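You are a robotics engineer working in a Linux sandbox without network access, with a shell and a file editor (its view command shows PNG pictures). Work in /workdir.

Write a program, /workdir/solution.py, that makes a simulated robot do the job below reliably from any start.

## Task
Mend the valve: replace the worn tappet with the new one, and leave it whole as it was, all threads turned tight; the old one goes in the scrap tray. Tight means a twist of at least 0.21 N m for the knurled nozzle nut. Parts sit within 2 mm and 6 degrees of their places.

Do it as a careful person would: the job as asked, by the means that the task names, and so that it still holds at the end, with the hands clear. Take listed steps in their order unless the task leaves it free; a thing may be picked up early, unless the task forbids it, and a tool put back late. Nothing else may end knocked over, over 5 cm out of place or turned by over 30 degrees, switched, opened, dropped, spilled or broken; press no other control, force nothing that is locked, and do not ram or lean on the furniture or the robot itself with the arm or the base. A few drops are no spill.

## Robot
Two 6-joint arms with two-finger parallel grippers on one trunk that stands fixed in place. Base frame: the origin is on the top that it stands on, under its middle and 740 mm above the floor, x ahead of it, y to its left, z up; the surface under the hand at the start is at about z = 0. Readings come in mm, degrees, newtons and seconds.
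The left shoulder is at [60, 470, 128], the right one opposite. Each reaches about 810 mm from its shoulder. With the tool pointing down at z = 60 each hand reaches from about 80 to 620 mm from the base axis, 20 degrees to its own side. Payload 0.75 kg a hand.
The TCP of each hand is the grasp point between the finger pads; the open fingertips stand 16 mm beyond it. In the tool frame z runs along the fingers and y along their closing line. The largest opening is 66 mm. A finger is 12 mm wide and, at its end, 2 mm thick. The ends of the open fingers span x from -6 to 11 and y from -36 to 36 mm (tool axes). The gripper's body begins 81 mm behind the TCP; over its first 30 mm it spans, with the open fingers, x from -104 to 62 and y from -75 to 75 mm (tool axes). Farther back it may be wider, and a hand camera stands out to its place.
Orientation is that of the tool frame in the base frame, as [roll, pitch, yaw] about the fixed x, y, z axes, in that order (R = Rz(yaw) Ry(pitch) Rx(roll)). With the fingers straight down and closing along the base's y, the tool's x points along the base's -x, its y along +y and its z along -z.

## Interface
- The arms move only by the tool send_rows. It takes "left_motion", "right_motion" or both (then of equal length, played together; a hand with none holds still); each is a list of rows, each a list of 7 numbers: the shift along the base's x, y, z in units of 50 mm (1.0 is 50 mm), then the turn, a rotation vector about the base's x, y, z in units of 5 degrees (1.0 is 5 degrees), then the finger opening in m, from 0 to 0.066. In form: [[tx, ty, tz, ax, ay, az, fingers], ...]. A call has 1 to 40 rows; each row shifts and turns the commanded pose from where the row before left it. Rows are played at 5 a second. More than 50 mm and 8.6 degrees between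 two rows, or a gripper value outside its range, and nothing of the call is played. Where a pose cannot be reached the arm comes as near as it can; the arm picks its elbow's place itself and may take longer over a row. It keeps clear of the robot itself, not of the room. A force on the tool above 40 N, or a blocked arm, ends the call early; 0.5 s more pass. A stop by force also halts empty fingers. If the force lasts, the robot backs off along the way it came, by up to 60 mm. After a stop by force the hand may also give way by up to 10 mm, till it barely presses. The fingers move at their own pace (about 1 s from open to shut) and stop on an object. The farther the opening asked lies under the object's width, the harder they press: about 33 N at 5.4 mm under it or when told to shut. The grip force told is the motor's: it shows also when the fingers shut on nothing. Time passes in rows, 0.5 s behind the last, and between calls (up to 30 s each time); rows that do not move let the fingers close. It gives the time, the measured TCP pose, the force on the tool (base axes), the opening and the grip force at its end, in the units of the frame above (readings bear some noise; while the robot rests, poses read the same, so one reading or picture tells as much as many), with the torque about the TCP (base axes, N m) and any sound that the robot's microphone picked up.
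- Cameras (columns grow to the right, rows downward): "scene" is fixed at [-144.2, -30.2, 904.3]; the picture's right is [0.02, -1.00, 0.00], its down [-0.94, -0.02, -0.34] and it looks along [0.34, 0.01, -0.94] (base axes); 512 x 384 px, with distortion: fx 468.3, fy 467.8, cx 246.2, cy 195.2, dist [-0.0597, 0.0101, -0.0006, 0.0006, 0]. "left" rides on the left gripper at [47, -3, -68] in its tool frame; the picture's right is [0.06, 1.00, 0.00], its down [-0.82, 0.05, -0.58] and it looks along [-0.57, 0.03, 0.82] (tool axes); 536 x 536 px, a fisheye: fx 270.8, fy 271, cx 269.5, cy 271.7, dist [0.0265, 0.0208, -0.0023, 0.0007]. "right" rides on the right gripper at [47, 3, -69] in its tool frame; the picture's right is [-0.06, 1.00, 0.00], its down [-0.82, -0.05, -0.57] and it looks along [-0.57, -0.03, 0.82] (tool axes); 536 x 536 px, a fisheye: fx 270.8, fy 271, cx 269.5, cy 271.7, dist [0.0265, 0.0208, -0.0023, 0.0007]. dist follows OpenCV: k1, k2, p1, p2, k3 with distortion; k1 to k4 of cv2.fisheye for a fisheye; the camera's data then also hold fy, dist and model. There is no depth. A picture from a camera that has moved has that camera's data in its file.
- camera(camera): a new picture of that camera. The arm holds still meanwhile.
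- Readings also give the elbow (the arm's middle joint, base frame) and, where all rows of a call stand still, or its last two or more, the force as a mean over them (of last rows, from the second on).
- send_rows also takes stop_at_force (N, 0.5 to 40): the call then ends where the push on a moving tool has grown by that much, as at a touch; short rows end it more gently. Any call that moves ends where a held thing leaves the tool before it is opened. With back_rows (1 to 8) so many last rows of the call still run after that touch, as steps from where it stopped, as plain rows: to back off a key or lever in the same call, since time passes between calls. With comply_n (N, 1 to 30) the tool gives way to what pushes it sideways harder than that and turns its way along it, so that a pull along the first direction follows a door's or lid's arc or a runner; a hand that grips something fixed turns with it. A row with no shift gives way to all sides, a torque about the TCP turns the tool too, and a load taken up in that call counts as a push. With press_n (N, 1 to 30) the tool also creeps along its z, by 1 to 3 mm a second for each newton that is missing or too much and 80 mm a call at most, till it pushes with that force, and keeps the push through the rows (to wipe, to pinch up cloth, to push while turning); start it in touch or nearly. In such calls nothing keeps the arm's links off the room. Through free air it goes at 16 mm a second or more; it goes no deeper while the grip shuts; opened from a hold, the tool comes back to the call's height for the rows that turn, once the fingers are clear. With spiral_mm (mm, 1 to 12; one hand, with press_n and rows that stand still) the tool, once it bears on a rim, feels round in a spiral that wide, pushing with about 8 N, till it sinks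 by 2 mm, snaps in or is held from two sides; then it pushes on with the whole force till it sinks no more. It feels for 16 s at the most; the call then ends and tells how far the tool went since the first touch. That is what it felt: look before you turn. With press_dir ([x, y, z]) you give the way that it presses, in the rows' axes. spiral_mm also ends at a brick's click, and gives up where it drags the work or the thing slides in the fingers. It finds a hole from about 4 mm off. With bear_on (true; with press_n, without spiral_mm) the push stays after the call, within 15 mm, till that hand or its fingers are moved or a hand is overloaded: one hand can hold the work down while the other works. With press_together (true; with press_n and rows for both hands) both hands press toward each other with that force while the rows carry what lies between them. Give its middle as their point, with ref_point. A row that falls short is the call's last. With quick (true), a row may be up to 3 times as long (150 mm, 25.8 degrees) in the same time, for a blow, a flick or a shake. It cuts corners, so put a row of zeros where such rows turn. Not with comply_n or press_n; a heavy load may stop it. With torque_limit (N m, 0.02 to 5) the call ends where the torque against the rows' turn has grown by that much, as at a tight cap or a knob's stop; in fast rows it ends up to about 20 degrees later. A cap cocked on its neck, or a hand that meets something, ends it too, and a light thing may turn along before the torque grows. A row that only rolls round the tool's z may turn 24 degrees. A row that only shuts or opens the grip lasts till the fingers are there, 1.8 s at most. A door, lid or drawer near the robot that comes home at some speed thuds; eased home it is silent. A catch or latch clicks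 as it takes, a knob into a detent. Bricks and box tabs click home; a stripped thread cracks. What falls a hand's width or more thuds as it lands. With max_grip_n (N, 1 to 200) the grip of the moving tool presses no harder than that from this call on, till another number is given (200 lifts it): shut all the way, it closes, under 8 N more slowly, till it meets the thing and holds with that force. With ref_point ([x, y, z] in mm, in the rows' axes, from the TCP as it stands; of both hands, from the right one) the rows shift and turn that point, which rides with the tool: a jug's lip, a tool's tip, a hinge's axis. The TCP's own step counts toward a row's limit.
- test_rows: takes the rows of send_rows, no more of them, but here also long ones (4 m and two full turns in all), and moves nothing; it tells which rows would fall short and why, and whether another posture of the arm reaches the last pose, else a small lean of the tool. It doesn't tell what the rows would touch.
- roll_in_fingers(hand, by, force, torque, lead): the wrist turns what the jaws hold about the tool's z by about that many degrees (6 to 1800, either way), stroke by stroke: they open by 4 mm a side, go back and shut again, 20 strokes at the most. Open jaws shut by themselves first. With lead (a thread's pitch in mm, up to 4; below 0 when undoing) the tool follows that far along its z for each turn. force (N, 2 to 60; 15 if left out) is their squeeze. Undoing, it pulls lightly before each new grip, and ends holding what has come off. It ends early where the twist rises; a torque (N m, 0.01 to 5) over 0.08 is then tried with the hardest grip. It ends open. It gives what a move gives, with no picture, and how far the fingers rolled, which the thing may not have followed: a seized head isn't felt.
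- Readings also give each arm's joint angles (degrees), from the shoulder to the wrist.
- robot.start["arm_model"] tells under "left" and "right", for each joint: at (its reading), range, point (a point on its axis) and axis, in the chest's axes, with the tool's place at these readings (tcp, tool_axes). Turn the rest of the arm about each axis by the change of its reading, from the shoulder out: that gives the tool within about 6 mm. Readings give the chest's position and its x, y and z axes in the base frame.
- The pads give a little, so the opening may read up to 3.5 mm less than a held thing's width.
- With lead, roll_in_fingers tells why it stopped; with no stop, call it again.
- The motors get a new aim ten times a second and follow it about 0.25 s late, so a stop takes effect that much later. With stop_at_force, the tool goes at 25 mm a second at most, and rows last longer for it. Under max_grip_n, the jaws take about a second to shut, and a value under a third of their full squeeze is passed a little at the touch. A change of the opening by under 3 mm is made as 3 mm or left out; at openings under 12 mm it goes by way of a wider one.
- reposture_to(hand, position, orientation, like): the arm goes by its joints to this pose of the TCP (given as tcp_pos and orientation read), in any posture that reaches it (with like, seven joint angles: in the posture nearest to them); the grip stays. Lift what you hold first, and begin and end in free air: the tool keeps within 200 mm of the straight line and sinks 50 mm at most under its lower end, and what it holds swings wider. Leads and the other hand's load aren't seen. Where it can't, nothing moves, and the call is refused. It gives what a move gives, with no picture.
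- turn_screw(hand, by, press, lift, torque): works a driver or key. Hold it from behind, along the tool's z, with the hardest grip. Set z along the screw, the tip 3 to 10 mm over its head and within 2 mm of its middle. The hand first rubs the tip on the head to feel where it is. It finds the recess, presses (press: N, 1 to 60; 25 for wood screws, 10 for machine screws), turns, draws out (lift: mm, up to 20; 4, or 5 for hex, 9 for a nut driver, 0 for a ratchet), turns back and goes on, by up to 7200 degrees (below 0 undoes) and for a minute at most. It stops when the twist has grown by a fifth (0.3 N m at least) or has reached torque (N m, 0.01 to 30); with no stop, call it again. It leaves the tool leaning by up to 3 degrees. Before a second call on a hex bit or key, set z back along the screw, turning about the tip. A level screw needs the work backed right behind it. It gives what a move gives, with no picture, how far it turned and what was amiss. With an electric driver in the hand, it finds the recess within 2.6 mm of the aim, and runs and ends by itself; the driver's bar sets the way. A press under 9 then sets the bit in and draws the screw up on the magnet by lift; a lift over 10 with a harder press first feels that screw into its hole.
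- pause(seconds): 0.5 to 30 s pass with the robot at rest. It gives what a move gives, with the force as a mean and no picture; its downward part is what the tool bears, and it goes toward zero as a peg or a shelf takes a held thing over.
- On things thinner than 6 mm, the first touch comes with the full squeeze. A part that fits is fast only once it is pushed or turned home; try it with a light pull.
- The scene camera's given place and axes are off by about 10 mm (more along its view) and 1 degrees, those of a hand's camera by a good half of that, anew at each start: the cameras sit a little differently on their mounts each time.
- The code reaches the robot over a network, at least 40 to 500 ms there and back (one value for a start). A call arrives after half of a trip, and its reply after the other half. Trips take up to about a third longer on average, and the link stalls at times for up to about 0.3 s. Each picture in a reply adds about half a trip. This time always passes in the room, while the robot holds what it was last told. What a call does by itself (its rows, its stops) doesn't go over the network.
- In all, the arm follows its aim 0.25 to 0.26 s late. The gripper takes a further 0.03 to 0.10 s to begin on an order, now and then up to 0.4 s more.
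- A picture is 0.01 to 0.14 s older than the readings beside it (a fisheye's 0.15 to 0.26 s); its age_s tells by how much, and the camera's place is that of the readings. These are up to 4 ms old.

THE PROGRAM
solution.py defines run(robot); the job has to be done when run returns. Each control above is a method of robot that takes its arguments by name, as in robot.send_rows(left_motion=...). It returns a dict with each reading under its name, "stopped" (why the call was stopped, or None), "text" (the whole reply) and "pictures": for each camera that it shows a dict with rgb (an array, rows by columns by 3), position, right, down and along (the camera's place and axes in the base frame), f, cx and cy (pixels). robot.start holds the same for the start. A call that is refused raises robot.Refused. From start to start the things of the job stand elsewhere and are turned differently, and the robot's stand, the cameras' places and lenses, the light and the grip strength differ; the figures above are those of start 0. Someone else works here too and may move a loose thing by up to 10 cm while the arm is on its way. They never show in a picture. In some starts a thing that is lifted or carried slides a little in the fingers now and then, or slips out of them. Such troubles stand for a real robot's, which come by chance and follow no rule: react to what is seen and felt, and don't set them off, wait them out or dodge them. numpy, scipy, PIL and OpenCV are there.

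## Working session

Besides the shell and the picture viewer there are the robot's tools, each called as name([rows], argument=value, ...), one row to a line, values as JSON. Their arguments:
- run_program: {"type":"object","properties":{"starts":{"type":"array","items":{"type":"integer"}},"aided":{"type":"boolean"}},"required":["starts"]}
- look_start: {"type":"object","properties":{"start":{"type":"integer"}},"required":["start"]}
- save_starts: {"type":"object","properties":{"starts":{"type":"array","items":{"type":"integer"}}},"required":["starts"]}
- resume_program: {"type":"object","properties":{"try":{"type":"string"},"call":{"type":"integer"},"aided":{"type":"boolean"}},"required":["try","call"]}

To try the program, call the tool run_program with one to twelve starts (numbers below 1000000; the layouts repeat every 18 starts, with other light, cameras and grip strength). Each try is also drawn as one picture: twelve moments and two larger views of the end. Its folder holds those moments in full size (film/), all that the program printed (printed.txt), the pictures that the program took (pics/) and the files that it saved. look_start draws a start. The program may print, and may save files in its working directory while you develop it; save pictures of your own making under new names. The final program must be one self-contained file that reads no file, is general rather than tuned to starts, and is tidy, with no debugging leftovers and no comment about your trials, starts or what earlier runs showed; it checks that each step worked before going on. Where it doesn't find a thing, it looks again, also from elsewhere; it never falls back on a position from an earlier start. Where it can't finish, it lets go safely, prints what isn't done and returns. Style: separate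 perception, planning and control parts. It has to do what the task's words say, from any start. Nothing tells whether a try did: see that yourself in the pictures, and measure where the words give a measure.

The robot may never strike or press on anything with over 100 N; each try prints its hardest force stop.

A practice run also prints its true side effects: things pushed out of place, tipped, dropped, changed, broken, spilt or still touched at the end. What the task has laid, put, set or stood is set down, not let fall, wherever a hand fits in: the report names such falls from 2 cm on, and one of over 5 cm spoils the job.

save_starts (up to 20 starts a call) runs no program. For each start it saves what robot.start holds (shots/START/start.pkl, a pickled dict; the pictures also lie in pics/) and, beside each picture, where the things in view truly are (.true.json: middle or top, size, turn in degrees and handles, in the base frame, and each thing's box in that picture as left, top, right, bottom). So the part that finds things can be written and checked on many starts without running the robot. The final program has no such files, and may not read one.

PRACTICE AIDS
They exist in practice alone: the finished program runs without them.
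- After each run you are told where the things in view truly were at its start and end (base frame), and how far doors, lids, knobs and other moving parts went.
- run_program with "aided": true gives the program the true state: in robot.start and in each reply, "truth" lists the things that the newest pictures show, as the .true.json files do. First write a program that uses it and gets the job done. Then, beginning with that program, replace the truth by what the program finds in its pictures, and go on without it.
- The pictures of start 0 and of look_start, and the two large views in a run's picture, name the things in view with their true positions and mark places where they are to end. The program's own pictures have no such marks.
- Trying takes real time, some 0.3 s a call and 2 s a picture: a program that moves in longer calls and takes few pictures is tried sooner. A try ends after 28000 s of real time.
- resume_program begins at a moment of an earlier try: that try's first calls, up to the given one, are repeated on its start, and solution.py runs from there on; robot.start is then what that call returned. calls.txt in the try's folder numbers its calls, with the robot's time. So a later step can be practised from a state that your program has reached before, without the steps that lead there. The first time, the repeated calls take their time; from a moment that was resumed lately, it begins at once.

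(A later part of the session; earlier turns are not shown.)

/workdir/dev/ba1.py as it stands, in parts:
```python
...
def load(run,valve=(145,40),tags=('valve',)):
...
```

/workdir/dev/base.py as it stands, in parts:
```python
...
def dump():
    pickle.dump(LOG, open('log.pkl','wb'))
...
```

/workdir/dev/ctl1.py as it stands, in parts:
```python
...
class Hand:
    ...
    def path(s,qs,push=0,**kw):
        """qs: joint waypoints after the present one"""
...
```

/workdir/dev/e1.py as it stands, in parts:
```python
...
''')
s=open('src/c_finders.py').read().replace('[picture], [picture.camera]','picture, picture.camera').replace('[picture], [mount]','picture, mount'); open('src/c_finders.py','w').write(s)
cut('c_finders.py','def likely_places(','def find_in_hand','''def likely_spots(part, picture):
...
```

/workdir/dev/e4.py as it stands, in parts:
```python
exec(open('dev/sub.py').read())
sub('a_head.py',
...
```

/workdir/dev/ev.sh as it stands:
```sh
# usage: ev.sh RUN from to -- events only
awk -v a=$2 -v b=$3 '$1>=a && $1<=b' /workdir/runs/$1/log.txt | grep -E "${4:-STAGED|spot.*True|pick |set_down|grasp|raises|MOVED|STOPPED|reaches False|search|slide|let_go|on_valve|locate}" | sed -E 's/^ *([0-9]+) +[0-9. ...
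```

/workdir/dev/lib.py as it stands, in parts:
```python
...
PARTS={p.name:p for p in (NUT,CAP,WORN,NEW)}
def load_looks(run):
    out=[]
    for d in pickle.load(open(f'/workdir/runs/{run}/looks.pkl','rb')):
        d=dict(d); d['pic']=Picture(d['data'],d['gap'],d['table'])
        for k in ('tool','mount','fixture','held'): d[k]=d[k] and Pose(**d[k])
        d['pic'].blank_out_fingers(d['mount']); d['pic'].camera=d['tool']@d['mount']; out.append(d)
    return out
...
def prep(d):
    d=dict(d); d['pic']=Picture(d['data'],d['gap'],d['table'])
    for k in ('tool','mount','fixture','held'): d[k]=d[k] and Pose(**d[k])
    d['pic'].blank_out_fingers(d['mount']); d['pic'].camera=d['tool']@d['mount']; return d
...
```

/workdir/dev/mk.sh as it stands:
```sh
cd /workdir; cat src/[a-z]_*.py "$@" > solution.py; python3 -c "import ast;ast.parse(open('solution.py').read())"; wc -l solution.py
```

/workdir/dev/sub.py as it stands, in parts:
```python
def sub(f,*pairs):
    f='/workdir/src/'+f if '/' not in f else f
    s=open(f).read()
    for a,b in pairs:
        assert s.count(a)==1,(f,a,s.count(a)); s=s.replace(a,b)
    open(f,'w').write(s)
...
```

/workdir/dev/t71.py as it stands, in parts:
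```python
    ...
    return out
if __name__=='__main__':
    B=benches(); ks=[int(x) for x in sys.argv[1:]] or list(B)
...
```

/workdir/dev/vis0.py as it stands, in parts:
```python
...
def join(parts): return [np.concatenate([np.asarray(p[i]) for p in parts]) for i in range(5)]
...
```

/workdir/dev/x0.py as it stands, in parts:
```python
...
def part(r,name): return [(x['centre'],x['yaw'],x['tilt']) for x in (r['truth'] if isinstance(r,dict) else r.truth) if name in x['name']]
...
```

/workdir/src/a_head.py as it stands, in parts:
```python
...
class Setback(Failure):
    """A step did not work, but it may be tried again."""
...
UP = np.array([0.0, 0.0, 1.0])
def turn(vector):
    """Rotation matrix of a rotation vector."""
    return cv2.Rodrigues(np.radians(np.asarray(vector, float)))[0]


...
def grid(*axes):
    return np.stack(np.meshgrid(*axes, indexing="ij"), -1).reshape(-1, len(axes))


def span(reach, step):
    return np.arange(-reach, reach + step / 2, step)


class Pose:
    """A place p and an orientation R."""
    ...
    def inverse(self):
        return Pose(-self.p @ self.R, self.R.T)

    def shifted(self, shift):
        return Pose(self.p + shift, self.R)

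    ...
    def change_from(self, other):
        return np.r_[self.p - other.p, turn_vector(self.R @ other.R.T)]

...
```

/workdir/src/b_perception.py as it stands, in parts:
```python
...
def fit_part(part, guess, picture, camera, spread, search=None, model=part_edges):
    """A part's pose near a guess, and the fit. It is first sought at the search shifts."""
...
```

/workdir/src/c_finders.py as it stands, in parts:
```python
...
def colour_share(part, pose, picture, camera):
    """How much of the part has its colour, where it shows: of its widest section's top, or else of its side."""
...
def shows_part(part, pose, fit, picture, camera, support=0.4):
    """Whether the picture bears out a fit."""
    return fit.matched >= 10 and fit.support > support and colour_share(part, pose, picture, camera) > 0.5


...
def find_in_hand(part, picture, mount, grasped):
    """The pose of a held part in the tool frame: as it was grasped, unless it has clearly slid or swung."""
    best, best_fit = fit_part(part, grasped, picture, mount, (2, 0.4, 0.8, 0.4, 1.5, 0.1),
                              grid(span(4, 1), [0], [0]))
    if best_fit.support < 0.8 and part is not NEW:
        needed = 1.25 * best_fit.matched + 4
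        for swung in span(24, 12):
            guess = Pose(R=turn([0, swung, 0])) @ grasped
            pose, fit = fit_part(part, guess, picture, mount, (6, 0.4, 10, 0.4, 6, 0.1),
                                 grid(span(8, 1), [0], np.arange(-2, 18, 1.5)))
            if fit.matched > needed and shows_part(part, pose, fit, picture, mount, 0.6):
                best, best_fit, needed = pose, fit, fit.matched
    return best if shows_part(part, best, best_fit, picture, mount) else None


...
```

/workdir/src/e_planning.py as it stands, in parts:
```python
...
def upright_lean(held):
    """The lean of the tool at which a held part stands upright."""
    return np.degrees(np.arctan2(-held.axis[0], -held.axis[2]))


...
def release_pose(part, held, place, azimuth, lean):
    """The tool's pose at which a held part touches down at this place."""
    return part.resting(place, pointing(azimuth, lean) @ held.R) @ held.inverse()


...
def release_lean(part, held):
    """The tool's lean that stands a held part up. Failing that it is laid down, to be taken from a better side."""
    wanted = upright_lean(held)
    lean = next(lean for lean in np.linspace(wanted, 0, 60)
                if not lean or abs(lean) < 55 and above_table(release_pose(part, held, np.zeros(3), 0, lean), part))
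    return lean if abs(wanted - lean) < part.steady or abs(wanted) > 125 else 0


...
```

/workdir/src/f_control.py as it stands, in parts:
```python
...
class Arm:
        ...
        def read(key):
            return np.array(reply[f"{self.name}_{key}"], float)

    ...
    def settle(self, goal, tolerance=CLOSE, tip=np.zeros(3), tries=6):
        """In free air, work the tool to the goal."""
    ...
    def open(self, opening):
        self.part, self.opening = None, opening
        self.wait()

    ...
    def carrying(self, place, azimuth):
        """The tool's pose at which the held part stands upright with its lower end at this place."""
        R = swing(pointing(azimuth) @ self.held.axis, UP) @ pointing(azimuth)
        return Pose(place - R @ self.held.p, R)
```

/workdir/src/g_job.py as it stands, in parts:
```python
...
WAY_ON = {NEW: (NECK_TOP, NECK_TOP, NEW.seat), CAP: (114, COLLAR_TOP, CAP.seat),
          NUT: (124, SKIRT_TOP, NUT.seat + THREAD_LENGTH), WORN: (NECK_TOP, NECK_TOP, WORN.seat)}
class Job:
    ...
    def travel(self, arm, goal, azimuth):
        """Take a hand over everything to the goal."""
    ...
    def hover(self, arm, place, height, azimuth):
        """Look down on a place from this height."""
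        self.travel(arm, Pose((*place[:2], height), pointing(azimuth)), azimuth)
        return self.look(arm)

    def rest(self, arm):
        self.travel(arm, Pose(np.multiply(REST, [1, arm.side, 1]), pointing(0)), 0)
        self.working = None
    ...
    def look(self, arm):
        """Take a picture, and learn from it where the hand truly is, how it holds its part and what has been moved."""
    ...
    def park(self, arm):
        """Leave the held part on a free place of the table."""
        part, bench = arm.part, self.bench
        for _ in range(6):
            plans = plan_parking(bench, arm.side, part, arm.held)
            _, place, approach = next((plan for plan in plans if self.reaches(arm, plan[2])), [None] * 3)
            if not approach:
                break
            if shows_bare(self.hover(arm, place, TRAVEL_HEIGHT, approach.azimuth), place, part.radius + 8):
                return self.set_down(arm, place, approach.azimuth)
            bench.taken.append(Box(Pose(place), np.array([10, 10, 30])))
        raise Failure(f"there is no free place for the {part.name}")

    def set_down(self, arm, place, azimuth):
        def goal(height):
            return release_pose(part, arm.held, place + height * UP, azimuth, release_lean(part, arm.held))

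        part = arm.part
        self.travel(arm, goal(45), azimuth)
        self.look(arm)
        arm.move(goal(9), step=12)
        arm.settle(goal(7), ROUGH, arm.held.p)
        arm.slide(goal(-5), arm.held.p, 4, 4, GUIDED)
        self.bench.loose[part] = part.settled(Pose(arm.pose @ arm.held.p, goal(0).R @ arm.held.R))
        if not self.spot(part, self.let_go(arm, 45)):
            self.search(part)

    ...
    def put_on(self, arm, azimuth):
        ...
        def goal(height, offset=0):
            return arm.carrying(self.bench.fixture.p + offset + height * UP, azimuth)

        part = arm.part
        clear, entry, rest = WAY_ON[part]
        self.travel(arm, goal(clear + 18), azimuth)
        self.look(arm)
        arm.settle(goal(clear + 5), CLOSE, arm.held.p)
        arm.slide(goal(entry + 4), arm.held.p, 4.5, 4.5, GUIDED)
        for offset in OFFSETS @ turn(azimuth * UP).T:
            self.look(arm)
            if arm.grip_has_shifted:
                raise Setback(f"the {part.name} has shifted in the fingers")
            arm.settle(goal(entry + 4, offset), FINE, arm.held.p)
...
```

View /workdir/view/a.png

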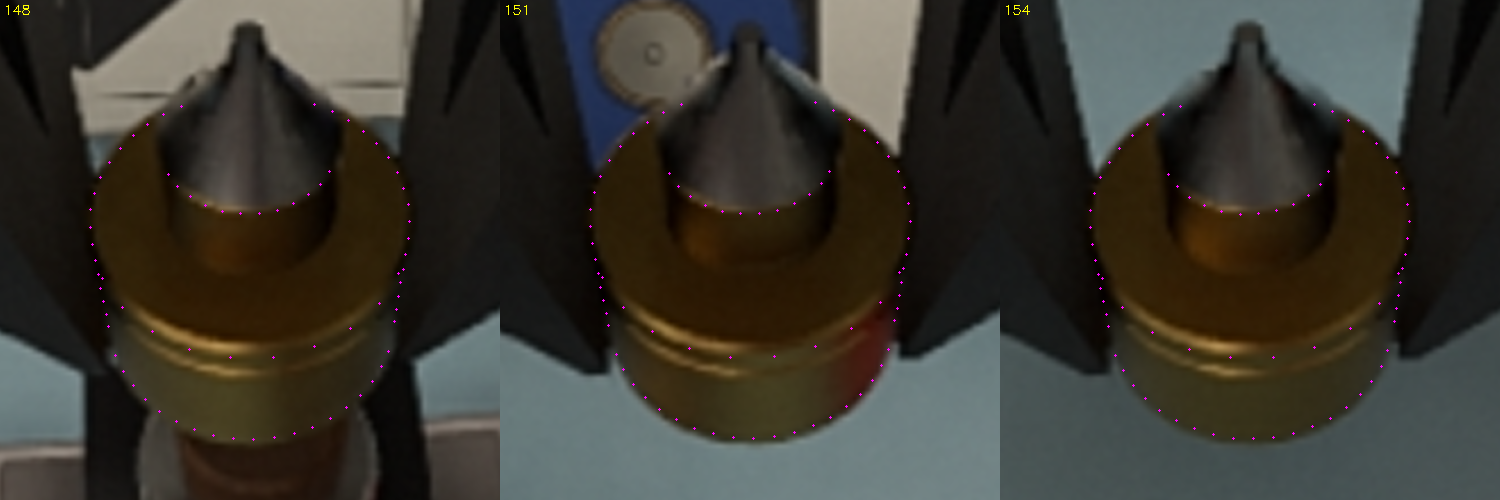

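```bash
cd /workdir && cat runs/048_start109/pics/1{54,68}_right.json; echo; grep -n "shifted" runs/049_start109/log.txt | head -2; n=$(grep -n "shifted" runs/049_start109/log.txt | head -1 | cut -d: -f1); sed -n "$((n-45)),$((n+14))p" runs/049_start109/log.txt | sed -E 's/^ *([0-9]+) +[0-9.]+ +/\1 /; s/ lag\[[^]]*\]//; s/ trim\[[^]]*\]//; s/ T[-0-9.]+//; s/\[ +/[/g; s/ +\]/]/g; s/  +/ /g' | cut -c1-230
```

```text
{"position": [54.4, -80.7, 133.6], "right": [0.084, 0.9963, -0.0188], "down": [0.8333, -0.06, 0.5495], "along": [0.5463, -0.0618, -0.8353], "f": 270.8, "cx": 269.5, "cy": 271.7, "fy": 271.0, "dist": [0.0265, 0.0208, -0.0023, 0.0007], "model": "fisheye", "age_s": 0.21}{"position": [89.1, -76.5, 152.5], "right": [0.027, 0.9992, -0.0299], "down": [0.9873, -0.0219, 0.1575], "along": [0.1567, -0.0338, -0.987], "f": 270.8, "cx": 269.5, "cy": 271.7, "fy": 271.0, "dist": [0.0265, 0.0208, -0.0023, 0.0007], "model": "fisheye", "age_s": 0.205}
315:226  369.8    raises Setback('the cap has shifted in the fingers')
205 !! EXTRA {'every row is in reach': ''}
205 reaches True
205 pick right cap az 0 lean 0 room 26
207 move 1 [-0.8 0.3 1.9 0.1 -0.1 -0.2] r F[0.9, -0.1, 2.1] gap 35.4 tcp[98.1 -80.4 138.6] tilt[-0.1 -0.1] az0
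208 look #25 [-1.17 -0.13 0.88 -0.2 -0.21 -0.14] 104 0.97 r F[0.9, -0.1, 2.1] gap 35.4 tcp[98. -81. 138.7] tilt[-0.2 -0.2] az0
208 fit cap [-0.9 -1.1 -0.5 -0. -0.1 0.] 58 0.72
208 spot cap True [94.4 -81.2 15.] tilt 0 to 0 (array([95., -80., 15.]), 0, -88.0)
209 move 1 [1.6 1.8 2. 0.2 -0.2 -0.3] r F[-0.2, 0.5, 2.2] gap 35.4 tcp[94.8 -83.1 53.5] tilt[-0.2 -0.2] az0
209 settle 0 [1.6 1.8 2. 0.2 -0.2 -0.3] r F[-0.2, 0.5, 2.2] gap 35.4 tcp[94.8 -83.1 53.5] tilt[-0.2 -0.2] az0
210 look #26 [-0.25 -0.76 -0.67 0.76 0.78 -0.02] 29 0.74 r F[-0.2, 0.5, 2.2] gap 35.4 tcp[94.7 -83.2 53.5] tilt[-0.3 -0.2] az0
210 fit cap [0.7 -0.2 -0.5 0. -0.1 0.] 61 0.77
210 spot cap True [95.1 -81.5 15.] tilt 0 to 0 (array([95., -80., 15.]), 0, -88.0)
211 move 1 [-1. 0.9 0.2 0.3 -0.1 0.1] r F[1.1, 0.6, 3.3] gap 35.4 tcp[98.1 -82.4 20.3] tilt[-0.1 -0.3] az-0
212 settle 1 [-0.6 -0.1 0.3 0. -0.2 0.2] r F[0.2, 1.4, 2.6] gap 35.4 tcp[97.7 -81.4 20.2] tilt[-0.2 -0.] az-0
213 grasp True r F[-0.4, -3.2, 0.5] gap 20.0 tcp[97. -81.8 20.1] tilt[-0.4 -0.1] az-0 | cap low[95.1 -81.8 0.] tilt 0.1 true-est[-1.1 0.8 -0.] truetilt 0 yaw -88.0 [1.8 0. 20.1]
214 move 1 [0.7 -0.1 1.5 0.4 -0.2 0.3] r F[-0.3, 1.8, -4.6] gap 20.0 tcp[96.3 -81.7 43.7] tilt[-0.6 -0.5] az-1 | cap low[94.3 -81.8 23.5] tilt 0.6 true-est[-0.4 1.7 0.5] truetilt 0 yaw -89.0
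215 fit cap [0.4 -0.1 -0.3 -0. 1.1 0.] 31 0.72
215 fit cap [3.8 -0. 7.9 -0. 0.1 -0.] 40 0.61
215 fit cap [1.5 -0.1 6.7 -0. -11.4 -0.] 37 0.59
215 fit cap [0.5 -0.1 -0.5 -0. 1.1 0.] 31 0.72
215 fit cap [-4.7 -0.2 6. -0. -5.8 0.] 34 0.71
215 fit cap [-7.7 -0.2 8.3 -0. -16.8 0.] 36 0.72
215 look #27 [-1.38 -5.09 1.55 0.44 -0.54 -0.01] 29 0.91 r F[-0.3, 1.8, -4.6] gap 20.0 tcp[96.6 -81.7 43.9] tilt[-0.6 -0.5] az-1 | cap low[94.1 -81.9 24.1] tilt 1.3 true-est[-0.5 1.8 -0.1] truetilt 0 yaw -89.0
215 put_on right 0
216 move 1 [-1.4 2.2 -3.9 -0.5 -0.2 -0.1] r F[0.6, 7.5, 2.0] gap 20.0 tcp[98.4 37.9 155.7] tilt[0.5 0.5] az0 | cap low[96.3 38. 135.9] tilt 0.5 true-est[-0.4 0.1 0.1] truetilt 1 yaw -88.0
217 fit cap [-0.1 0. 0.1 -0.1 0.6 -0.] 21 0.48
217 fit cap [1.4 -0. 13.2 -0. -0.4 -0.] 25 0.44
217 fit cap [-0.3 0. 10.7 0. -9.9 0.] 36 0.55
217 fit cap [-2.8 -0.1 7.1 0. -1.8 0.] 22 0.42
217 fit cap [-5. -0. 6.4 -0. -6. 0.] 33 0.66
217 fit cap [-8. -0. 9. -0. -16.4 0.] 36 0.73
217 look #28 [0.06 -0.12 -0.34 0.02 -0.05 -0.02] 107 0.93 r F[0.6, 7.5, 2.0] gap 20.0 tcp[98.3 37.6 155.5] tilt[0.5 0.4] az0 | cap low[98.7 37.7 128.3] tilt 6.8 true-est[-4.4 0.4 6.8] truetilt 1 yaw -88.0
218 move 1 [-0.1 -0.4 1.1 0.1 -0.2 -0.3] r F[-0.3, 1.4, 0.5] gap 20.0 tcp[91.5 40.5 144.9] tilt[7. -0.1] az0 | cap low[95. 40.4 117.9] tilt 0.2 true-est[-5. -0.5 6.1] truetilt 7 yaw -88.0
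222 settle 5 [0.1 0.2 0.3 -0.1 -0.2 -0.2] r F[0.1, 4.4, -0.1] gap 20.0 tcp[91.5 39.8 145.7] tilt[7. 0.1] az0 | cap low[94.9 39.8 118.7] tilt 0.3 true-est[-5. 0.2 6.3] truetilt 7 yaw -88.0
223 step r F[0.1, -5.9, -0.3] gap 20.0 tcp[91.6 40.2 142.8] tilt[7. -0.2] az-1 | cap low[95.1 40.1 115.8] tilt 0.2 true-est[-5.1 -0.1 6.2] truetilt 7 yaw -89.0
224 step r F[-0.3, -9.0, -1.6] gap 20.0 tcp[91.5 40.2 138.1] tilt[7. -0.7] az-2 | cap low[94.9 39.8 111.1] tilt 0.5 true-est[-5. 0.1 6.9] truetilt 7 yaw -90.0
225 step r F[-0.5, -5.2, -0.7] gap 20.0 tcp[91. 40.9 135.9] tilt[6.8 -0.9] az-3 | cap low[94.4 40.4 108.9] tilt 0.6 true-est[-4.5 0.5 6.1] truetilt 7 yaw -91.0
225 slide 0.9 3 [0.6 -0.4 -0.9 0.5 -0.4 2.7] r F[-0.5, -5.2, -0.7] gap 20.0 tcp[91. 40.9 135.9] tilt[6.8 -0.9] az-3 | cap low[94.4 40.4 108.9] tilt 0.6 true-est[-4.5 0.5 6.1] truetilt 7 yaw -91.0
226 fit cap [0.3 -0.1 -0.1 0. 1.2 -0.] 20 0.47
226 fit cap [4.2 -0.1 6.9 0. 0.2 0.] 31 0.49
226 fit cap [3.7 -0.1 -1.1 -0. 7. -0.] 15 0.33
226 fit cap [0.2 -0.1 0.6 0. -3.7 0.] 15 0.33
226 fit cap [-4.5 -0.1 5.7 0. -5.7 -0.] 30 0.61
226 fit cap [-4.9 0. 22.2 -0. -3.6 0.] 19 0.29
226 look #29 [1.17 -0.29 0.79 -0.02 0.8 -0.] 101 0.89 r F[-0.5, -5.2, -0.7] gap 20.0 tcp[91. 40.7 135.3] tilt[6.8 -0.9] az-3 | cap low[93.2 40.2 110.2] tilt 1.1 true-est[-3. 0.6 4.8] truetilt 7 yaw -91.0
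226 raises Setback('the cap has shifted in the fingers')
226 recover cap
226 park right
227 !! EXTRA {'every row is in reach': ''}
227 reaches True
228 move 1 [-1.8 -1.4 -2.4 -0.4 0.1 -0.3] r F[0.0, 0.1, 1.2] gap 20.0 tcp[96.6 -78.1 187.4] tilt[0.1 0.4] az0 | cap low[96. -78. 162.3] tilt 5.8 true-est[-2.5 0.1 4.8] truetilt 1 yaw -88.0
229 fit cap [0.3 -0.1 -0.3 0. 0.8 -0.] 28 0.65
229 fit cap [3.4 -0.1 8. -0. -1.4 -0.] 28 0.51
229 fit cap [1.6 -0.1 6.1 -0. -11.4 -0.] 35 0.56
229 fit cap [-0.4 -0.2 1.7 -0. -4.2 -0.] 19 0.41
229 fit cap [-4.7 -0.2 5.7 0.1 -6.6 -0.] 31 0.66
229 fit cap [-8.2 -0.2 9.2 0.1 -16.5 -0.] 33 0.65
229 look #30 [0.54 -0.22 -0.99 0.16 0.04 0.07] 103 0.96 r F[0.0, 0.1, 1.2] gap 20.0 tcp[96.7 -78. 187.3] tilt[0.1 0.4] az0 | cap low[94.6 -77.9 167.4] tilt 0.5 true-est[0.3 0. -0.4] truetilt 1 yaw -88.0
229 set_down right 0
230 move 1 [-1.4 0.6 0.1 0. -0.3 0.2] r F[-0.3, 0.9, 2.3] gap 20.0 tcp[98.3 -80. 64.8] tilt[0.1 -0.] az-0 | cap low[96.1 -80.1 44.9] tilt 0.3 true-est[-0.2 1.1 0.1] truetilt 1 yaw -88.0
```

```bash
cd /workdir && cat > dev/t73.py <<'E'
exec(open('/workdir/dev/lib.py').read())
import os
out=[]
for r in sorted(os.listdir('runs')):
    if r[:3]<'020' or not os.path.exists(f'runs/{r}/looks.pkl'): continue
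    try: L=pickle.load(open(f'runs/{r}/looks.pkl','rb'))
    except Exception as e: continue
    prev=None
    for i,d in enumerate(L):
        if not d.get('part') or d['V'] is None or d['part'] not in d['truth']: prev=None; continue
        tool=Pose(**d['tool']); fx=Pose(**d['fixture']); held=Pose(**d['held']); part=PARTS[d['part']]; t=d['truth'][d['part']]
        c=tool.inverse()@(fx@(np.array(t['centre'])-d['V'])); e=held@(part.length/2*UP)
        first=prev is None
        if first: c0=c; e0=e
        prev=d
        out.append(dict(run=r,i=i,part=d['part'],first=first,c=c,e=e,c0=c0,e0=e0,tt=t['tilt'],et=(tool@held).tilt,lean=upright_lean(held),tooltilt=180-tool.tilt))
pickle.dump(out,open('dev/held.pkl','wb'))
from collections import Counter
print(Counter(o['part'] for o in out))
for o in out:
    moved=np.linalg.norm((o['c']-o['c0'])[[0,2]])>3.5; off=np.linalg.norm((o['c']-o['e'])[[0,2]])>3.5 or abs(o['tt']-o['et'])>5
    if (moved or off) and o['part']!='new tappet': print(o['run'],o['i'],o['part'],'F' if o['first'] else ' ','true',o['c'][[0,2]].round(1),'moved',(o['c']-o['c0'])[[0,2]].round(1),'est-true',(o['e']-o['c'])[[0,2]].round(1),'tilt',o['tt'],round(o['et']),'tool',round(o['tooltilt']))
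E
python3 dev/t73.py | cut -c1-150 | head -90
```

```text
Counter({'cap': 435, 'nut': 420, 'new tappet': 268, 'worn tappet': 236})
029_start17 13 worn tappet   true [ 1.6 22.6] moved [ 0.1 -1.5] est-true [-2.1  3.2] tilt 1 2 tool 1
029_start3 13 worn tappet   true [ 2.9 23. ] moved [ 0.5 -1.8] est-true [-2.4  3.7] tilt 0 2 tool 0
029_start6 13 worn tappet   true [ 3.2 22.1] moved [-0.2 -1.1] est-true [-1.8  3.4] tilt 1 2 tool 0
030_start20 2 nut F true [-0.5 23.1] moved [0. 0.] est-true [  0.5 -13.9] tilt 7 1 tool 0
030_start20 3 nut   true [ 0.1 23. ] moved [ 0.6 -0.1] est-true [ -0.  -13.8] tilt 7 0 tool 0
030_start20 13 worn tappet   true [ 3.8 25.6] moved [ 1.4 -1.1] est-true [-2.7  3.3] tilt 0 2 tool 0
030_start20 34 nut   true [0.  7.3] moved [ 0.3 -1.3] est-true [-3.1  1.5] tilt 10 2 tool 1
030_start20 35 nut   true [-0.1  6.6] moved [ 0.2 -2.1] est-true [-4.5  4.4] tilt 21 4 tool 2
030_start20 36 nut   true [0.1 6.4] moved [ 0.4 -2.3] est-true [-5.8  5.7] tilt 18 1 tool 3
030_start20 37 nut   true [0.5 6.6] moved [ 0.8 -2.1] est-true [-5.7  5.4] tilt 21 2 tool 2
030_start20 38 nut   true [0.5 6.5] moved [ 0.8 -2.1] est-true [-5.5  5.3] tilt 21 2 tool 3
030_start20 39 nut   true [0.2 6.2] moved [ 0.6 -2.5] est-true [-5.2  5.6] tilt 22 2 tool 2
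030_start20 40 nut   true [1.2 5.8] moved [ 1.5 -2.9] est-true [-4.7  5.4] tilt 22 2 tool 5
030_start20 41 nut   true [0.6 5.8] moved [ 0.9 -2.9] est-true [-4.1  5.4] tilt 25 2 tool 2
030_start23 8 cap   true [6.9 5.4] moved [ 5.9 -0.3] est-true [-5.9 -0.8] tilt 1 1 tool 1
030_start23 13 worn tappet   true [ 3.1 20.9] moved [ 0.4 -1.3] est-true [-2.   3.5] tilt 0 2 tool 0
030_start27 31 cap   true [-0.9  5.7] moved [0.  1.1] est-true [ 1.4 -3.2] tilt 1 1 tool 1
030_start27 33 cap   true [0.1 5.8] moved [1.  1.1] est-true [ 0.4 -3.5] tilt 1 1 tool 1
030_start27 34 cap   true [-0.6  5.5] moved [0.4 0.9] est-true [ 1.4 -3.7] tilt 2 1 tool 1
030_start27 35 cap   true [-0.5  5.7] moved [0.4 1. ] est-true [ 1.5 -4.2] tilt 1 1 tool 1
030_start27 36 cap   true [-0.6  6. ] moved [0.4 1.4] est-true [ 1.6 -4.7] tilt 3 2 tool 3
030_start27 37 cap   true [-0.9  5.6] moved [0.1 1. ] est-true [ 1.9 -4.4] tilt 1 1 tool 1
030_start31 3 nut   true [2.7 9.6] moved [ 2.8 -1.2] est-true [-3.5  1.1] tilt 1 0 tool 1
030_start31 13 worn tappet   true [ 1.8 23.1] moved [-0.  -2.1] est-true [-1.3  3.7] tilt 0 2 tool 0
030_start32 8 cap   true [5.2 4.3] moved [ 3.5 -1.5] est-true [-3.3 -0.1] tilt 0 0 tool 1
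030_start32 13 worn tappet   true [ 4.  20.3] moved [-0.2 -1.3] est-true [-2.   3.8] tilt 1 2 tool 0
031_start33 16 worn tappet   true [ 2.5 22. ] moved [ 0.7 -1.9] est-true [-4.3  8.7] tilt 1 0 tool 0
031_start33 17 worn tappet   true [ 2.7 23. ] moved [ 0.9 -0.8] est-true [-3.4  4.6] tilt 41 42 tool 41
031_start35 16 worn tappet   true [ 2.8 23.6] moved [ 0.  -1.4] est-true [-3.7  7.7] tilt 1 1 tool 1
031_start35 33 nut F true [ 0.  25.2] moved [0. 0.] est-true [ -0.  -16.4] tilt 0 0 tool 0
031_start36 16 worn tappet   true [ 1.8 23. ] moved [-0.8 -1. ] est-true [-2.   6.3] tilt 1 1 tool 0
031_start37 16 worn tappet   true [ 2.9 22.8] moved [ 0.3 -1.8] est-true [-4.9  9.9] tilt 1 1 tool 0
031_start38 11 cap   true [4.1 5. ] moved [ 2.4 -0.6] est-true [-2.8  2.5] tilt 1 1 tool 1
031_start38 16 worn tappet   true [ 2.4 25.1] moved [-0.9 -0.7] est-true [-4.2  9.4] tilt 0 1 tool 0
031_start38 17 worn tappet   true [ 4.6 24.7] moved [ 1.4 -1.2] est-true [-5.9  7.5] tilt 41 42 tool 41
031_start39 17 worn tappet   true [ 2.8 24.7] moved [ 1.3 -0.7] est-true [-3.5  3.4] tilt 39 41 tool 39
031_start40 11 cap   true [4.6 3.7] moved [ 2.8 -0.4] est-true [-3.3  1.7] tilt 1 0 tool 1
031_start40 16 worn tappet   true [ 3.5 22.2] moved [ 0.6 -1.1] est-true [-4.5  8.3] tilt 1 1 tool 0
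031_start40 17 worn tappet   true [ 2.9 22.7] moved [-0.  -0.7] est-true [-2.7  4.9] tilt 41 42 tool 41
031_start41 6 nut   true [ 2.5 12.5] moved [2.8 2.2] est-true [-2.6  0.1] tilt 2 2 tool 0
031_start41 13 cap   true [7.3 3.9] moved [ 3.7 -1.1] est-true [-4.4  2. ] tilt 2 0 tool 1
031_start41 18 worn tappet   true [ 3.9 24.3] moved [ 0.9 -2. ] est-true [-3.6  6.3] tilt 1 1 tool 0
031_start42 11 cap   true [2.8 3.4] moved [1.1 0.5] est-true [-2.1  2.7] tilt 1 25 tool 0
031_start42 16 worn tappet   true [ 2.6 22.5] moved [ 0.9 -0.7] est-true [-4.   6.5] tilt 0 1 tool 0
031_start42 17 worn tappet   true [ 3.1 21.2] moved [ 1.4 -2.1] est-true [-4.   5.8] tilt 41 41 tool 41
031_start43 4 nut   true [2.7 8.8] moved [ 2.8 -0.1] est-true [-3.5  0.4] tilt 0 1 tool 0
031_start43 16 worn tappet   true [ 2.7 22. ] moved [ 1.1 -1.3] est-true [-3.9  5.9] tilt 0 0 tool 0
031_start44 16 worn tappet   true [ 2.  20.8] moved [ 0.3 -1.7] est-true [-4.6  7.6] tilt 2 1 tool 0
031_start44 17 worn tappet   true [ 2.3 21. ] moved [ 0.6 -1.5] est-true [-2.3  2.7] tilt 42 43 tool 41
032_start47 11 worn tappet F true [ 2.5 22.9] moved [0. 0.] est-true [-2.7  5.9] tilt 1 1 tool 0
032_start48 7 cap F true [2.1 5.8] moved [0. 0.] est-true [-2.6  5.9] tilt 0 25 tool 0
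033_start57 35 nut   true [ 3.1 14.3] moved [0.4 4.8] est-true [-0.4  0.1] tilt 1 1 tool 1
033_start57 36 nut   true [ 3.4 17.5] moved [0.6 8. ] est-true [-0.6 -0.4] tilt 0 0 tool 0
033_start57 37 nut   true [ 3.1 16.2] moved [0.3 6.7] est-true [ 1.3 -1. ] tilt 1 7 tool 0
033_start57 38 nut   true [ 2.4 18.1] moved [-0.3  8.6] est-true [ 0.3 -0.9] tilt 7 6 tool 6
033_start58 16 worn tappet   true [ 2.9 24.3] moved [ 0.9 -1.4] est-true [-3.7  6.7] tilt 0 1 tool 0
033_start58 17 worn tappet   true [ 2.5 25.4] moved [ 0.4 -0.3] est-true [-3.3  5.6] tilt 40 41 tool 40
033_start60 35 nut   true [-0.2 11.1] moved [1.  3.7] est-true [-0.6 -1.5] tilt 0 0 tool 1
033_start61 4 nut   true [3.9 8.9] moved [ 3.2 -0.6] est-true [-4.   0.8] tilt 1 1 tool 0
033_start61 16 worn tappet   true [ 3.4 22.1] moved [ 0.6 -1.1] est-true [-5.2  8.7] tilt 0 0 tool 0
033_start61 17 worn tappet   true [ 2.9 22.9] moved [ 0.1 -0.3] est-true [-4.8  7.9] tilt 42 42 tool 42
035_start69 16 worn tappet   true [ 2.4 20.8] moved [ 0.  -1.5] est-true [-5.4  7.9] tilt 1 9 tool 0
035_start69 17 worn tappet   true [ 3.2 20.8] moved [ 0.8 -1.4] est-true [-6.2  7.9] tilt 33 42 tool 33
035_start74 29 cap   true [1.3 5.4] moved [-0.3  1.2] est-true [-1.3  2.4] tilt 1 16 tool 0
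036_start1 18 worn tappet F true [ 9.6 18.9] moved [0. 0.] est-true [-4.5  5.3] tilt 82 63 tool 38
036_start1 19 worn tappet   true [ 8.3 18.8] moved [-1.2 -0. ] est-true [-5.5  9.9] tilt 44 24 tool 0
036_start1 20 worn tappet   true [ 6.9 16.2] moved [-2.6 -2.7] est-true [-4.1 12.5] tilt 86 66 tool 42
036_start2 20 worn tappet F true [ 5.1 15.4] moved [0. 0.] est-true [0.9 7.6] tilt 83 85 tool 38
036_start2 21 worn tappet   true [ 8.5 19. ] moved [3.4 3.6] est-true [-3.2  4.7] tilt 45 49 tool 0
036_start2 22 worn tappet   true [ 9.3 18.7] moved [4.2 3.3] est-true [-4.  5.] tilt 45 49 tool 0
036_start3 18 worn tappet F true [-6.5 15. ] moved [0. 0.] est-true [-4.   6.8] tilt 83 86 tool 13
036_start3 19 worn tappet   true [-5.6 13.2] moved [ 0.9 -1.8] est-true [-7.4 13.1] tilt 70 76 tool 0
036_start3 20 worn tappet   true [-6.5 14. ] moved [ 0. -1.] est-true [-7.6 11. ] tilt 70 71 tool 1
036_start4 20 worn tappet F true [ 9.3 16.7] moved [0. 0.] est-true [0.3 8.2] tilt 83 75 tool 38
036_start4 21 worn tappet   true [ 9.2 18.1] moved [-0.1  1.4] est-true [-4.6  9.2] tilt 46 67 tool 0
036_start4 22 worn tappet   true [10.6 19. ] moved [1.2 2.3] est-true [-5.9  8.2] tilt 46 67 tool 0
037_start1 18 worn tappet F true [ 1.8 16.8] moved [0. 0.] est-true [-3.   2.4] tilt 82 82 tool 45
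037_start1 19 worn tappet   true [ 0.2 14.7] moved [-1.5 -2.1] est-true [-3.7  9. ] tilt 38 37 tool 0
037_start1 20 worn tappet   true [-0.7 15.6] moved [-2.4 -1.2] est-true [-2.8  8.1] tilt 38 37 tool 0
037_start2 18 worn tappet F true [ 4.3 11.7] moved [0. 0.] est-true [-6.4  6.5] tilt 83 83 tool 45
037_start2 19 worn tappet   true [-0.2 16.9] moved [-4.6  5.2] est-true [-0.3  4.4] tilt 38 26 tool 0
037_start2 20 worn tappet   true [ 0.1 17.4] moved [-4.2  5.8] est-true [-0.7  3.9] tilt 80 67 tool 41
037_start2 44 cap F true [10.9  7. ] moved [0. 0.] est-true [-6.4 12.3] tilt 121 121 tool 44
037_start2 50 cap F true [10.7  2. ] moved [0. 0.] est-true [-4.6  3.3] tilt 90 90 tool 45
037_start3 25 worn tappet F true [ 5.4 14.4] moved [0. 0.] est-true [-7.6  6.1] tilt 83 83 tool 45
037_start3 26 worn tappet   true [ 0.4 14.8] moved [-5.   0.4] est-true [-3.1  5.7] tilt 38 37 tool 1
037_start3 27 worn tappet   true [ 0.7 15.3] moved [-4.6  0.9] est-true [-3.5  5.2] tilt 37 37 tool 1
037_start4 23 worn tappet   true [10.8 14.2] moved [-0.7  0.4] est-true [-4.3  7.7] tilt 69 75 tool 0
037_start4 24 worn tappet   true [10.3 13.5] moved [-1.2 -0.3] est-true [-4.1 -0.3] tilt 69 69 tool 0
```

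```bash
cd /workdir && cat > dev/t74.py <<'E'
exec(open('/workdir/dev/lib.py').read())
import os
from multiprocessing import Pool
from collections import Counter,defaultdict
O=pickle.load(open('dev/held.pkl','rb'))
# samples whose true pose is as at the first look, upright in the fingers
S=defaultdict(list)
for o in O:
    if o['part']=='new tappet' or abs(o['tt']-o['tooltilt'])>3 or o['run'][:3]<'029': continue
    if o['first']: good=np.linalg.norm((o['c']-o['e'])[[0,2]])<3.5 and abs(o['lean'])<4; e0=o['e']; cur=(o['run'],o['part'])
    if 'cur' in dir() and cur==(o['run'],o['part']) and good and np.linalg.norm((o['c']-o['c0'])[[0,2]])<3.5: S[o['run']].append((o['i'],o['part'],e0))
def hyps(part,pic,mount,g,sx):
    best,bf=fit_part(part,g,pic,mount,(2,0.4,0.8,0.4,1.5,0.1),grid(span(4,1),[0],[0]))
    H=[(best,bf.matched,bf.support,shows_part(part,best,bf,pic,mount))]
    for swung in span(24,12):
        if sx==6: guess=Pose(R=turn([0,swung,0]))@g; srch=grid(span(8,1),[0],np.arange(-2,18,1.5))
        else: m=g@part.middle; guess=Pose(m,turn([0,swung,0]))@Pose(-m)@g; srch=grid(span(2,1),[0],np.arange(-2,18,1.0))
        p,f=fit_part(part,guess,pic,mount,(sx,0.4,10,0.4,6,0.1),srch)
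        H.append((p,f.matched,f.support,colour_share(part,p,pic,mount)>0.5))
    return [(vars(p),*r) for p,*r in H]
def work(run):
    L=pickle.load(open(f'runs/{run}/looks.pkl','rb')); out=[]; rng=np.random.default_rng(len(L))
    for i,name,e0 in S[run]:
        d=prep(L[i]); part=PARTS[name]; R=np.diag([-1,1,-1.]); true=Pose(e0*[1,0,1]-R@(part.length/2*UP),R)
        kinds=[('same',true)]
        if rng.random()<0.5: kinds.append(('slid',true.shifted([0,0,-rng.uniform(5,13)])))
        elif name!='worn tappet': m=true@part.middle+[0,0,rng.uniform(-5,5)]; kinds.append(('swung',Pose(m,turn([0,rng.choice([-1,1])*rng.uniform(12,25),0]))@Pose(-m)@true))
        for kind,g in kinds:
            out.append(dict(run=run,i=i,part=name,kind=kind,true=vars(true),g=vars(g),H={sx:hyps(part,d['pic'],d['mount'],g,sx) for sx in (6,0.4)}))
    return out
if __name__=='__main__':
    print(sum(map(len,S.values())),os.cpu_count())
    with Pool(os.cpu_count()) as P: R=P.map(work,list(S),1)
    pickle.dump([x for o in R for x in o],open('dev/hyps.pkl','wb'))
E
cat > dev/t75.py <<'E'
exec(open('/workdir/dev/lib.py').read())
from collections import Counter
D=pickle.load(open('dev/hyps.pkl','rb'))
def decide(x,sx,ratio,plus,sup,gate=0.8):
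    H=x['H'][sx]; best=H[0]; ok=best[3]
    if best[2]<gate:
        need=ratio*best[1]+plus
        for h in H[1:]:
            if h[1]>need and h[1]>=10 and h[2]>sup and h[3]: best,need,ok=h,h[1],True
    return Pose(**best[0]) if ok else Pose(**x['g'])
def verdict(x,p):
    part=PARTS[x['part']]; t=Pose(**x['true']); g=Pose(**x['g']); c=p.change_from(t); cg=p.change_from(g)
    right=np.linalg.norm(p@part.middle-t@part.middle)<3.5 and np.linalg.norm(c[3:])<7
    flagged=abs(cg[2])>3 or np.linalg.norm(cg[3:])>6
    return 'right' if right and (flagged or x['kind']=='same') else 'flag' if flagged else 'miss'
if __name__=='__main__':
  for sx,ratio,plus,sup in ((6,1.25,4,.6),(0.4,1.25,4,.6),(0.4,1.25,4,.5),(0.4,1.4,4,.6),(0.4,1.5,6,.6),(6,1.6,6,.6)):
    C=Counter((x['part'][:3],x['kind'],verdict(x,decide(x,sx,ratio,plus,sup))) for x in D)
    print(sx,ratio,plus,sup,' | '.join(f"{p} {k} "+'/'.join(str(C[p,k,v]) for v in ('right','flag','miss')) for p in ('nut','cap','wor') for k in ('same','slid','swung') if (p,k)!=('wor','swung')))
E
export OMP_NUM_THREADS=1 OPENBLAS_NUM_THREADS=1; time python3 dev/t74.py && python3 dev/t75.py
```

```text
905 2
6 1.25 4 0.6 nut same 338/0/0 | nut slid 162/5/0 | nut swung 154/4/13 | cap same 365/10/0 | cap slid 94/55/61 | cap swung 64/40/61 | wor same 180/12/0 | wor slid 17/18/41
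0.4 1.25 4 0.6 nut same 338/0/0 | nut slid 167/0/0 | nut swung 149/7/15 | cap same 375/0/0 | cap slid 123/0/87 | cap swung 67/6/92 | wor same 192/0/0 | wor slid 26/4/46
0.4 1.25 4 0.5 nut same 338/0/0 | nut slid 167/0/0 | nut swung 149/8/14 | cap same 373/2/0 | cap slid 142/18/50 | cap swung 95/22/48 | wor same 192/0/0 | wor slid 30/0/46
0.4 1.4 4 0.6 nut same 338/0/0 | nut slid 167/0/0 | nut swung 136/7/28 | cap same 375/0/0 | cap slid 97/0/113 | cap swung 64/6/95 | wor same 192/0/0 | wor slid 20/3/53
0.4 1.5 6 0.6 nut same 338/0/0 | nut slid 167/0/0 | nut swung 118/6/47 | cap same 375/0/0 | cap slid 58/0/152 | cap swung 45/4/116 | wor same 192/0/0 | wor slid 11/2/63
6 1.6 6 0.6 nut same 338/0/0 | nut slid 161/5/1 | nut swung 115/1/55 | cap same 375/0/0 | cap slid 40/29/141 | cap swung 43/28/94 | wor same 187/5/0 | wor slid 9/9/58
real	2m6.567s
user	4m3.296s
sys	0m4.937s
```

```bash
cd /workdir && cat > /tmp/e2.py <<'E'
exec(open('dev/sub.py').read())
sub('src/c_finders.py',('unless it has clearly slid or swung','unless it has clearly slid down or swung'),
('''            guess = Pose(R=turn([0, swung, 0])) @ grasped
            pose, fit = fit_part(part, guess, picture, mount, (6, 0.4, 10, 0.4, 6, 0.1),
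                                 grid(span(8, 1), [0], np.arange(-2, 18, 1.5)))
''','''            guess = Pose(grasped @ part.middle, turn([0, swung, 0]) @ grasped.R) @ Pose(-part.middle)
            pose, fit = fit_part(part, guess, picture, mount, (0.4, 0.4, 10, 0.4, 6, 0.1),
                                 grid(span(2, 1), [0], np.arange(-2, 18)))
'''))
sub('src/g_job.py',('return self.set_down(arm, place, approach.azimuth)','return self.set_down(arm, place, approach)'),
('''    def set_down(self, arm, place, azimuth):
        def goal(height):
            return release_pose(part, arm.held, place + height * UP, azimuth, release_lean(part, arm.held))

        part = arm.part
        self.travel(arm, goal(45), azimuth)
        self.look(arm)
''','''    def set_down(self, arm, place, approach):
        def goal(height):
            return release_pose(part, arm.held, place + height * UP, approach.azimuth, lean)

        part = arm.part
        self.travel(arm, approach.tool.shifted(45 * UP), approach.azimuth)
        self.look(arm)
        lean = release_lean(part, arm.held)
        if abs(lean - approach.lean) > 5:
            raise Setback(f"the {part.name} has swung in the fingers")
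'''),
('''            return arm.carrying(self.bench.fixture.p + offset + height * UP, azimuth)

        part = arm.part
        clear, entry, rest = WAY_ON[part]
        self.travel(arm, goal(clear + 18), azimuth)
        self.look(arm)
''','''            return arm.carrying(self.bench.fixture.p + offset + height * UP, azimuth)

        def check_grip():
            self.look(arm)
            if arm.grip_has_shifted:
                raise Setback(f"the {part.name} has shifted in the fingers")

        part = arm.part
        clear, entry, rest = WAY_ON[part]
        self.travel(arm, goal(clear + 18), azimuth)
        check_grip()
'''),
('''            self.look(arm)
            if arm.grip_has_shifted:
                raise Setback(f"the {part.name} has shifted in the fingers")
            arm.settle(goal(entry + 4, offset)''','''            check_grip()
            arm.settle(goal(entry + 4, offset)'''))
E
python3 /tmp/e2.py && sh dev/mk.sh dev/harness.py dev/stage.py
```

```text
2034 solution.py
```

run_program(starts=[109,96,2,3,4,7], aided=true)

```text
start 109: the program ran to its end; ended at 773 s after 475 calls; force stops 0; side effects: none; picture: runs/054_start109/film.png
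truly, at the start (base frame, mm): new tappet middle [78.0, 139.0, 24.0], turned 78.0 degrees; brass nozzle cap middle [95.0, 40.0, 109.0], turned -90.0 degrees; knurled nozzle nut middle [95.0, 40.0, 98.0], turned -90.0 degrees; scrap tray top [85.0, -210.0, 4.0], turned -90.0 degrees; leaflet middle [302.0, 70.0, 133.0], turned -90.0 degrees; scrap tray middle [85.0, -210.0, 11.0], turned -90.0 degrees; tappet block middle [85.0, 240.0, 17.0], turned -90.0 degrees; seal kit carton middle [345.0, 500.0, 43.0], turned -94.0 degrees
truly, at the end (base frame, mm): brass nozzle cap middle [95.0, 41.0, 109.0], turned -85.0 degrees; knurled nozzle nut middle [95.0, 40.0, 98.0], turned 104.0 degrees; worn tappet middle [81.0, -216.0, 11.0], turned 168.0 degrees; scrap tray top [85.0, -210.0, 4.0], turned -90.0 degrees; tappet block middle [85.0, 240.0, 17.0], turned -90.0 degrees; scrap tray middle [85.0, -210.0, 11.0], turned -90.0 degrees; leaflet middle [302.0, 70.0, 133.0], turned -90.0 degrees; seal kit carton middle [345.0, 500.0, 43.0], turned -94.0 degrees
STAGED lean nut -13
STAGED lean cap -25
STAGED lean worn tappet 13
STAGED lean new tappet 25
The nut is tight: the wrist read 0.44 N m.
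The valve is mended.

start 96: the program ran to its end; ended at 658 s after 508 calls; force stops 0; side effects: none; picture: runs/054_start96/film.png
truly, at the start (base frame, mm): new tappet middle [37.0, -91.0, 24.0], turned -66.0 degrees; brass nozzle cap middle [95.0, 40.0, 109.0], turned -90.0 degrees; knurled nozzle nut middle [95.0, 40.0, 98.0], turned -90.0 degrees; scrap tray top [85.0, -210.0, 4.0], turned -90.0 degrees; leaflet middle [290.0, 13.0, 133.0], turned -89.0 degrees; scrap tray middle [85.0, -210.0, 11.0], turned -90.0 degrees; tappet block middle [85.0, 240.0, 17.0], turned -90.0 degrees
truly, at the end (base frame, mm): brass nozzle cap middle [95.0, 40.0, 109.0], turned 118.0 degrees; knurled nozzle nut middle [95.0, 40.0, 98.0], turned -61.0 degrees; worn tappet middle [80.0, -219.0, 11.0], turned -27.0 degrees; scrap tray top [85.0, -210.0, 4.0], turned -90.0 degrees; tappet block middle [85.0, 240.0, 17.0], turned -90.0 degrees; scrap tray middle [85.0, -210.0, 11.0], turned -90.0 degrees; seal kit carton middle [345.0, 500.0, 43.0], turned -94.0 degrees; leaflet middle [290.0, 13.0, 133.0], turned -89.0 degrees
STAGED lean nut 36
STAGED lean cap 36
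STAGED lean worn tappet 13
STAGED lean new tappet 36
The nut is tight: the wrist read 0.50 N m.
The valve is mended.

start 2: the program ran to its end; ended at 763 s after 500 calls; force stops 0; side effects: none; picture: runs/054_start2/film.png
truly, at the start (base frame, mm): new tappet middle [174.0, -71.0, 24.0], turned 136.0 degrees; brass nozzle cap middle [145.0, 40.0, 109.0], turned -90.0 degrees; knurled nozzle nut middle [145.0, 40.0, 98.0], turned -90.0 degrees; scrap tray top [135.0, -210.0, 4.0], turned -90.0 degrees; leaflet middle [358.0, 95.0, 133.0], turned -85.0 degrees; scrap tray middle [135.0, -210.0, 11.0], turned -90.0 degrees; tappet block middle [135.0, 240.0, 17.0], turned -90.0 degrees
truly, at the end (base frame, mm): brass nozzle cap middle [146.0, 39.0, 109.0], turned 77.0 degrees; knurled nozzle nut middle [145.0, 40.0, 98.0], turned -62.0 degrees; worn tappet middle [126.0, -214.0, 11.0], turned -54.0 degrees; scrap tray top [135.0, -210.0, 4.0], turned -90.0 degrees; tappet block middle [135.0, 240.0, 17.0], turned -90.0 degrees; scrap tray middle [135.0, -210.0, 11.0], turned -90.0 degrees; leaflet middle [358.0, 95.0, 133.0], turned -85.0 degrees; seal kit carton middle [395.0, 500.0, 43.0], turned -94.0 degrees
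STAGED lean nut 45
STAGED cap [   1. -208.    9.] 121
STAGED lean worn tappet 36
STAGED lean new tappet 45
The nut is tight: the wrist read 0.42 N m.
The valve is mended.

start 3: the program ran to its end; ended at 805 s after 523 calls; force stops 0; side effects: none; picture: runs/054_start3/film.png
truly, at the start (base frame, mm): new tappet middle [191.0, 129.0, 24.0], turned 151.0 degrees; brass nozzle cap middle [145.0, 40.0, 109.0], turned -90.0 degrees; knurled nozzle nut middle [145.0, 40.0, 98.0], turned -90.0 degrees; scrap tray top [135.0, -210.0, 4.0], turned -90.0 degrees; leaflet middle [366.0, -30.0, 133.0], turned -90.0 degrees; tappet block middle [135.0, 240.0, 17.0], turned -90.0 degrees; scrap tray middle [135.0, -210.0, 11.0], turned -90.0 degrees; seal kit carton middle [395.0, 500.0, 43.0], turned -94.0 degrees
truly, at the end (base frame, mm): brass nozzle cap middle [145.0, 40.0, 109.0], turned -92.0 degrees; knurled nozzle nut middle [145.0, 40.0, 98.0], turned 122.0 degrees; worn tappet middle [145.0, -210.0, 11.0], turned 116.0 degrees; scrap tray top [135.0, -210.0, 4.0], turned -90.0 degrees; tappet block middle [135.0, 240.0, 17.0], turned -90.0 degrees; scrap tray middle [135.0, -210.0, 11.0], turned -90.0 degrees; seal kit carton middle [395.0, 500.0, 43.0], turned -94.0 degrees; leaflet middle [366.0, -30.0, 133.0], turned -90.0 degrees
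STAGED nut [ 47. 191.  17.] 90
STAGED cap [  36. -107.    9.] 121
STAGED worn tappet [  36. -247.    7.] 83
STAGED lean new tappet 13
The nut is tight: the wrist read 0.54 N m.
The valve is mended.

start 4: the program ran to its end; ended at 770 s after 547 calls; force stops 0; side effects: none; picture: runs/054_start4/film.png
truly, at the start (base frame, mm): new tappet middle [22.0, 172.0, 24.0], turned 94.0 degrees; brass nozzle cap middle [145.0, 40.0, 109.0], turned -90.0 degrees; knurled nozzle nut middle [145.0, 40.0, 98.0], turned -90.0 degrees; scrap tray top [135.0, -210.0, 4.0], turned -90.0 degrees; leaflet middle [322.0, 5.0, 133.0], turned -92.0 degrees; tappet block middle [135.0, 240.0, 17.0], turned -90.0 degrees; scrap tray middle [135.0, -210.0, 11.0], turned -90.0 degrees; seal kit carton middle [395.0, 500.0, 43.0], turned -94.0 degrees
truly, at the end (base frame, mm): brass nozzle cap middle [145.0, 39.0, 109.0], turned 95.0 degrees; knurled nozzle nut middle [145.0, 40.0, 98.0], turned 155.0 degrees; worn tappet middle [134.0, -220.0, 11.0], turned -1.0 degrees; scrap tray top [135.0, -210.0, 4.0], turned -90.0 degrees; tappet block middle [135.0, 240.0, 17.0], turned -90.0 degrees; scrap tray middle [135.0, -210.0, 11.0], turned -90.0 degrees; seal kit carton middle [395.0, 500.0, 43.0], turned -94.0 degrees; leaflet middle [322.0, 5.0, 133.0], turned -92.0 degrees
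STAGED nut [ 11. 234.  17.] 90
STAGED cap [  -3. -103.    9.] 121
STAGED lean worn tappet 25
STAGED lean new tappet 36
The nut is tight: the wrist read 0.50 N m.
The valve is mended.

start 7: the program ran to its end; ended at 794 s after 438 calls; force stops 0; side effects: none; picture: runs/054_start7/film.png
truly, at the start (base frame, mm): new tappet middle [76.0, 243.0, 24.0], turned -32.0 degrees; brass nozzle cap middle [145.0, 40.0, 109.0], turned -90.0 degrees; knurled nozzle nut middle [145.0, 40.0, 98.0], turned -90.0 degrees; scrap tray top [135.0, -210.0, 4.0], turned -90.0 degrees; leaflet middle [313.0, -16.0, 133.0], turned -90.0 degrees; tappet block middle [135.0, 240.0, 17.0], turned -90.0 degrees; seal kit carton middle [395.0, 500.0, 43.0], turned -94.0 degrees; scrap tray middle [135.0, -210.0, 11.0], turned -90.0 degrees
truly, at the end (base frame, mm): brass nozzle cap middle [145.0, 39.0, 109.0], turned 76.0 degrees; knurled nozzle nut middle [145.0, 40.0, 98.0], turned 108.0 degrees; worn tappet middle [142.0, -203.0, 11.0], turned -58.0 degrees; scrap tray top [135.0, -210.0, 4.0], turned -90.0 degrees; tappet block middle [135.0, 240.0, 17.0], turned -90.0 degrees; scrap tray middle [135.0, -210.0, 11.0], turned -90.0 degrees; leaflet middle [313.0, -16.0, 133.0], turned -90.0 degrees; seal kit carton middle [395.0, 500.0, 43.0], turned -94.0 degrees
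STAGED lean nut 25
STAGED cap [  23. -172.    9.] 121
STAGED worn tappet [  18. -242.    7.] 83
Setback: the new tappet has left the fingers.
The nut is tight: the wrist read 0.47 N m.
The valve is mended.
```

```bash
cd /workdir && sh dev/mk.sh
```

```text
1883 solution.py
```

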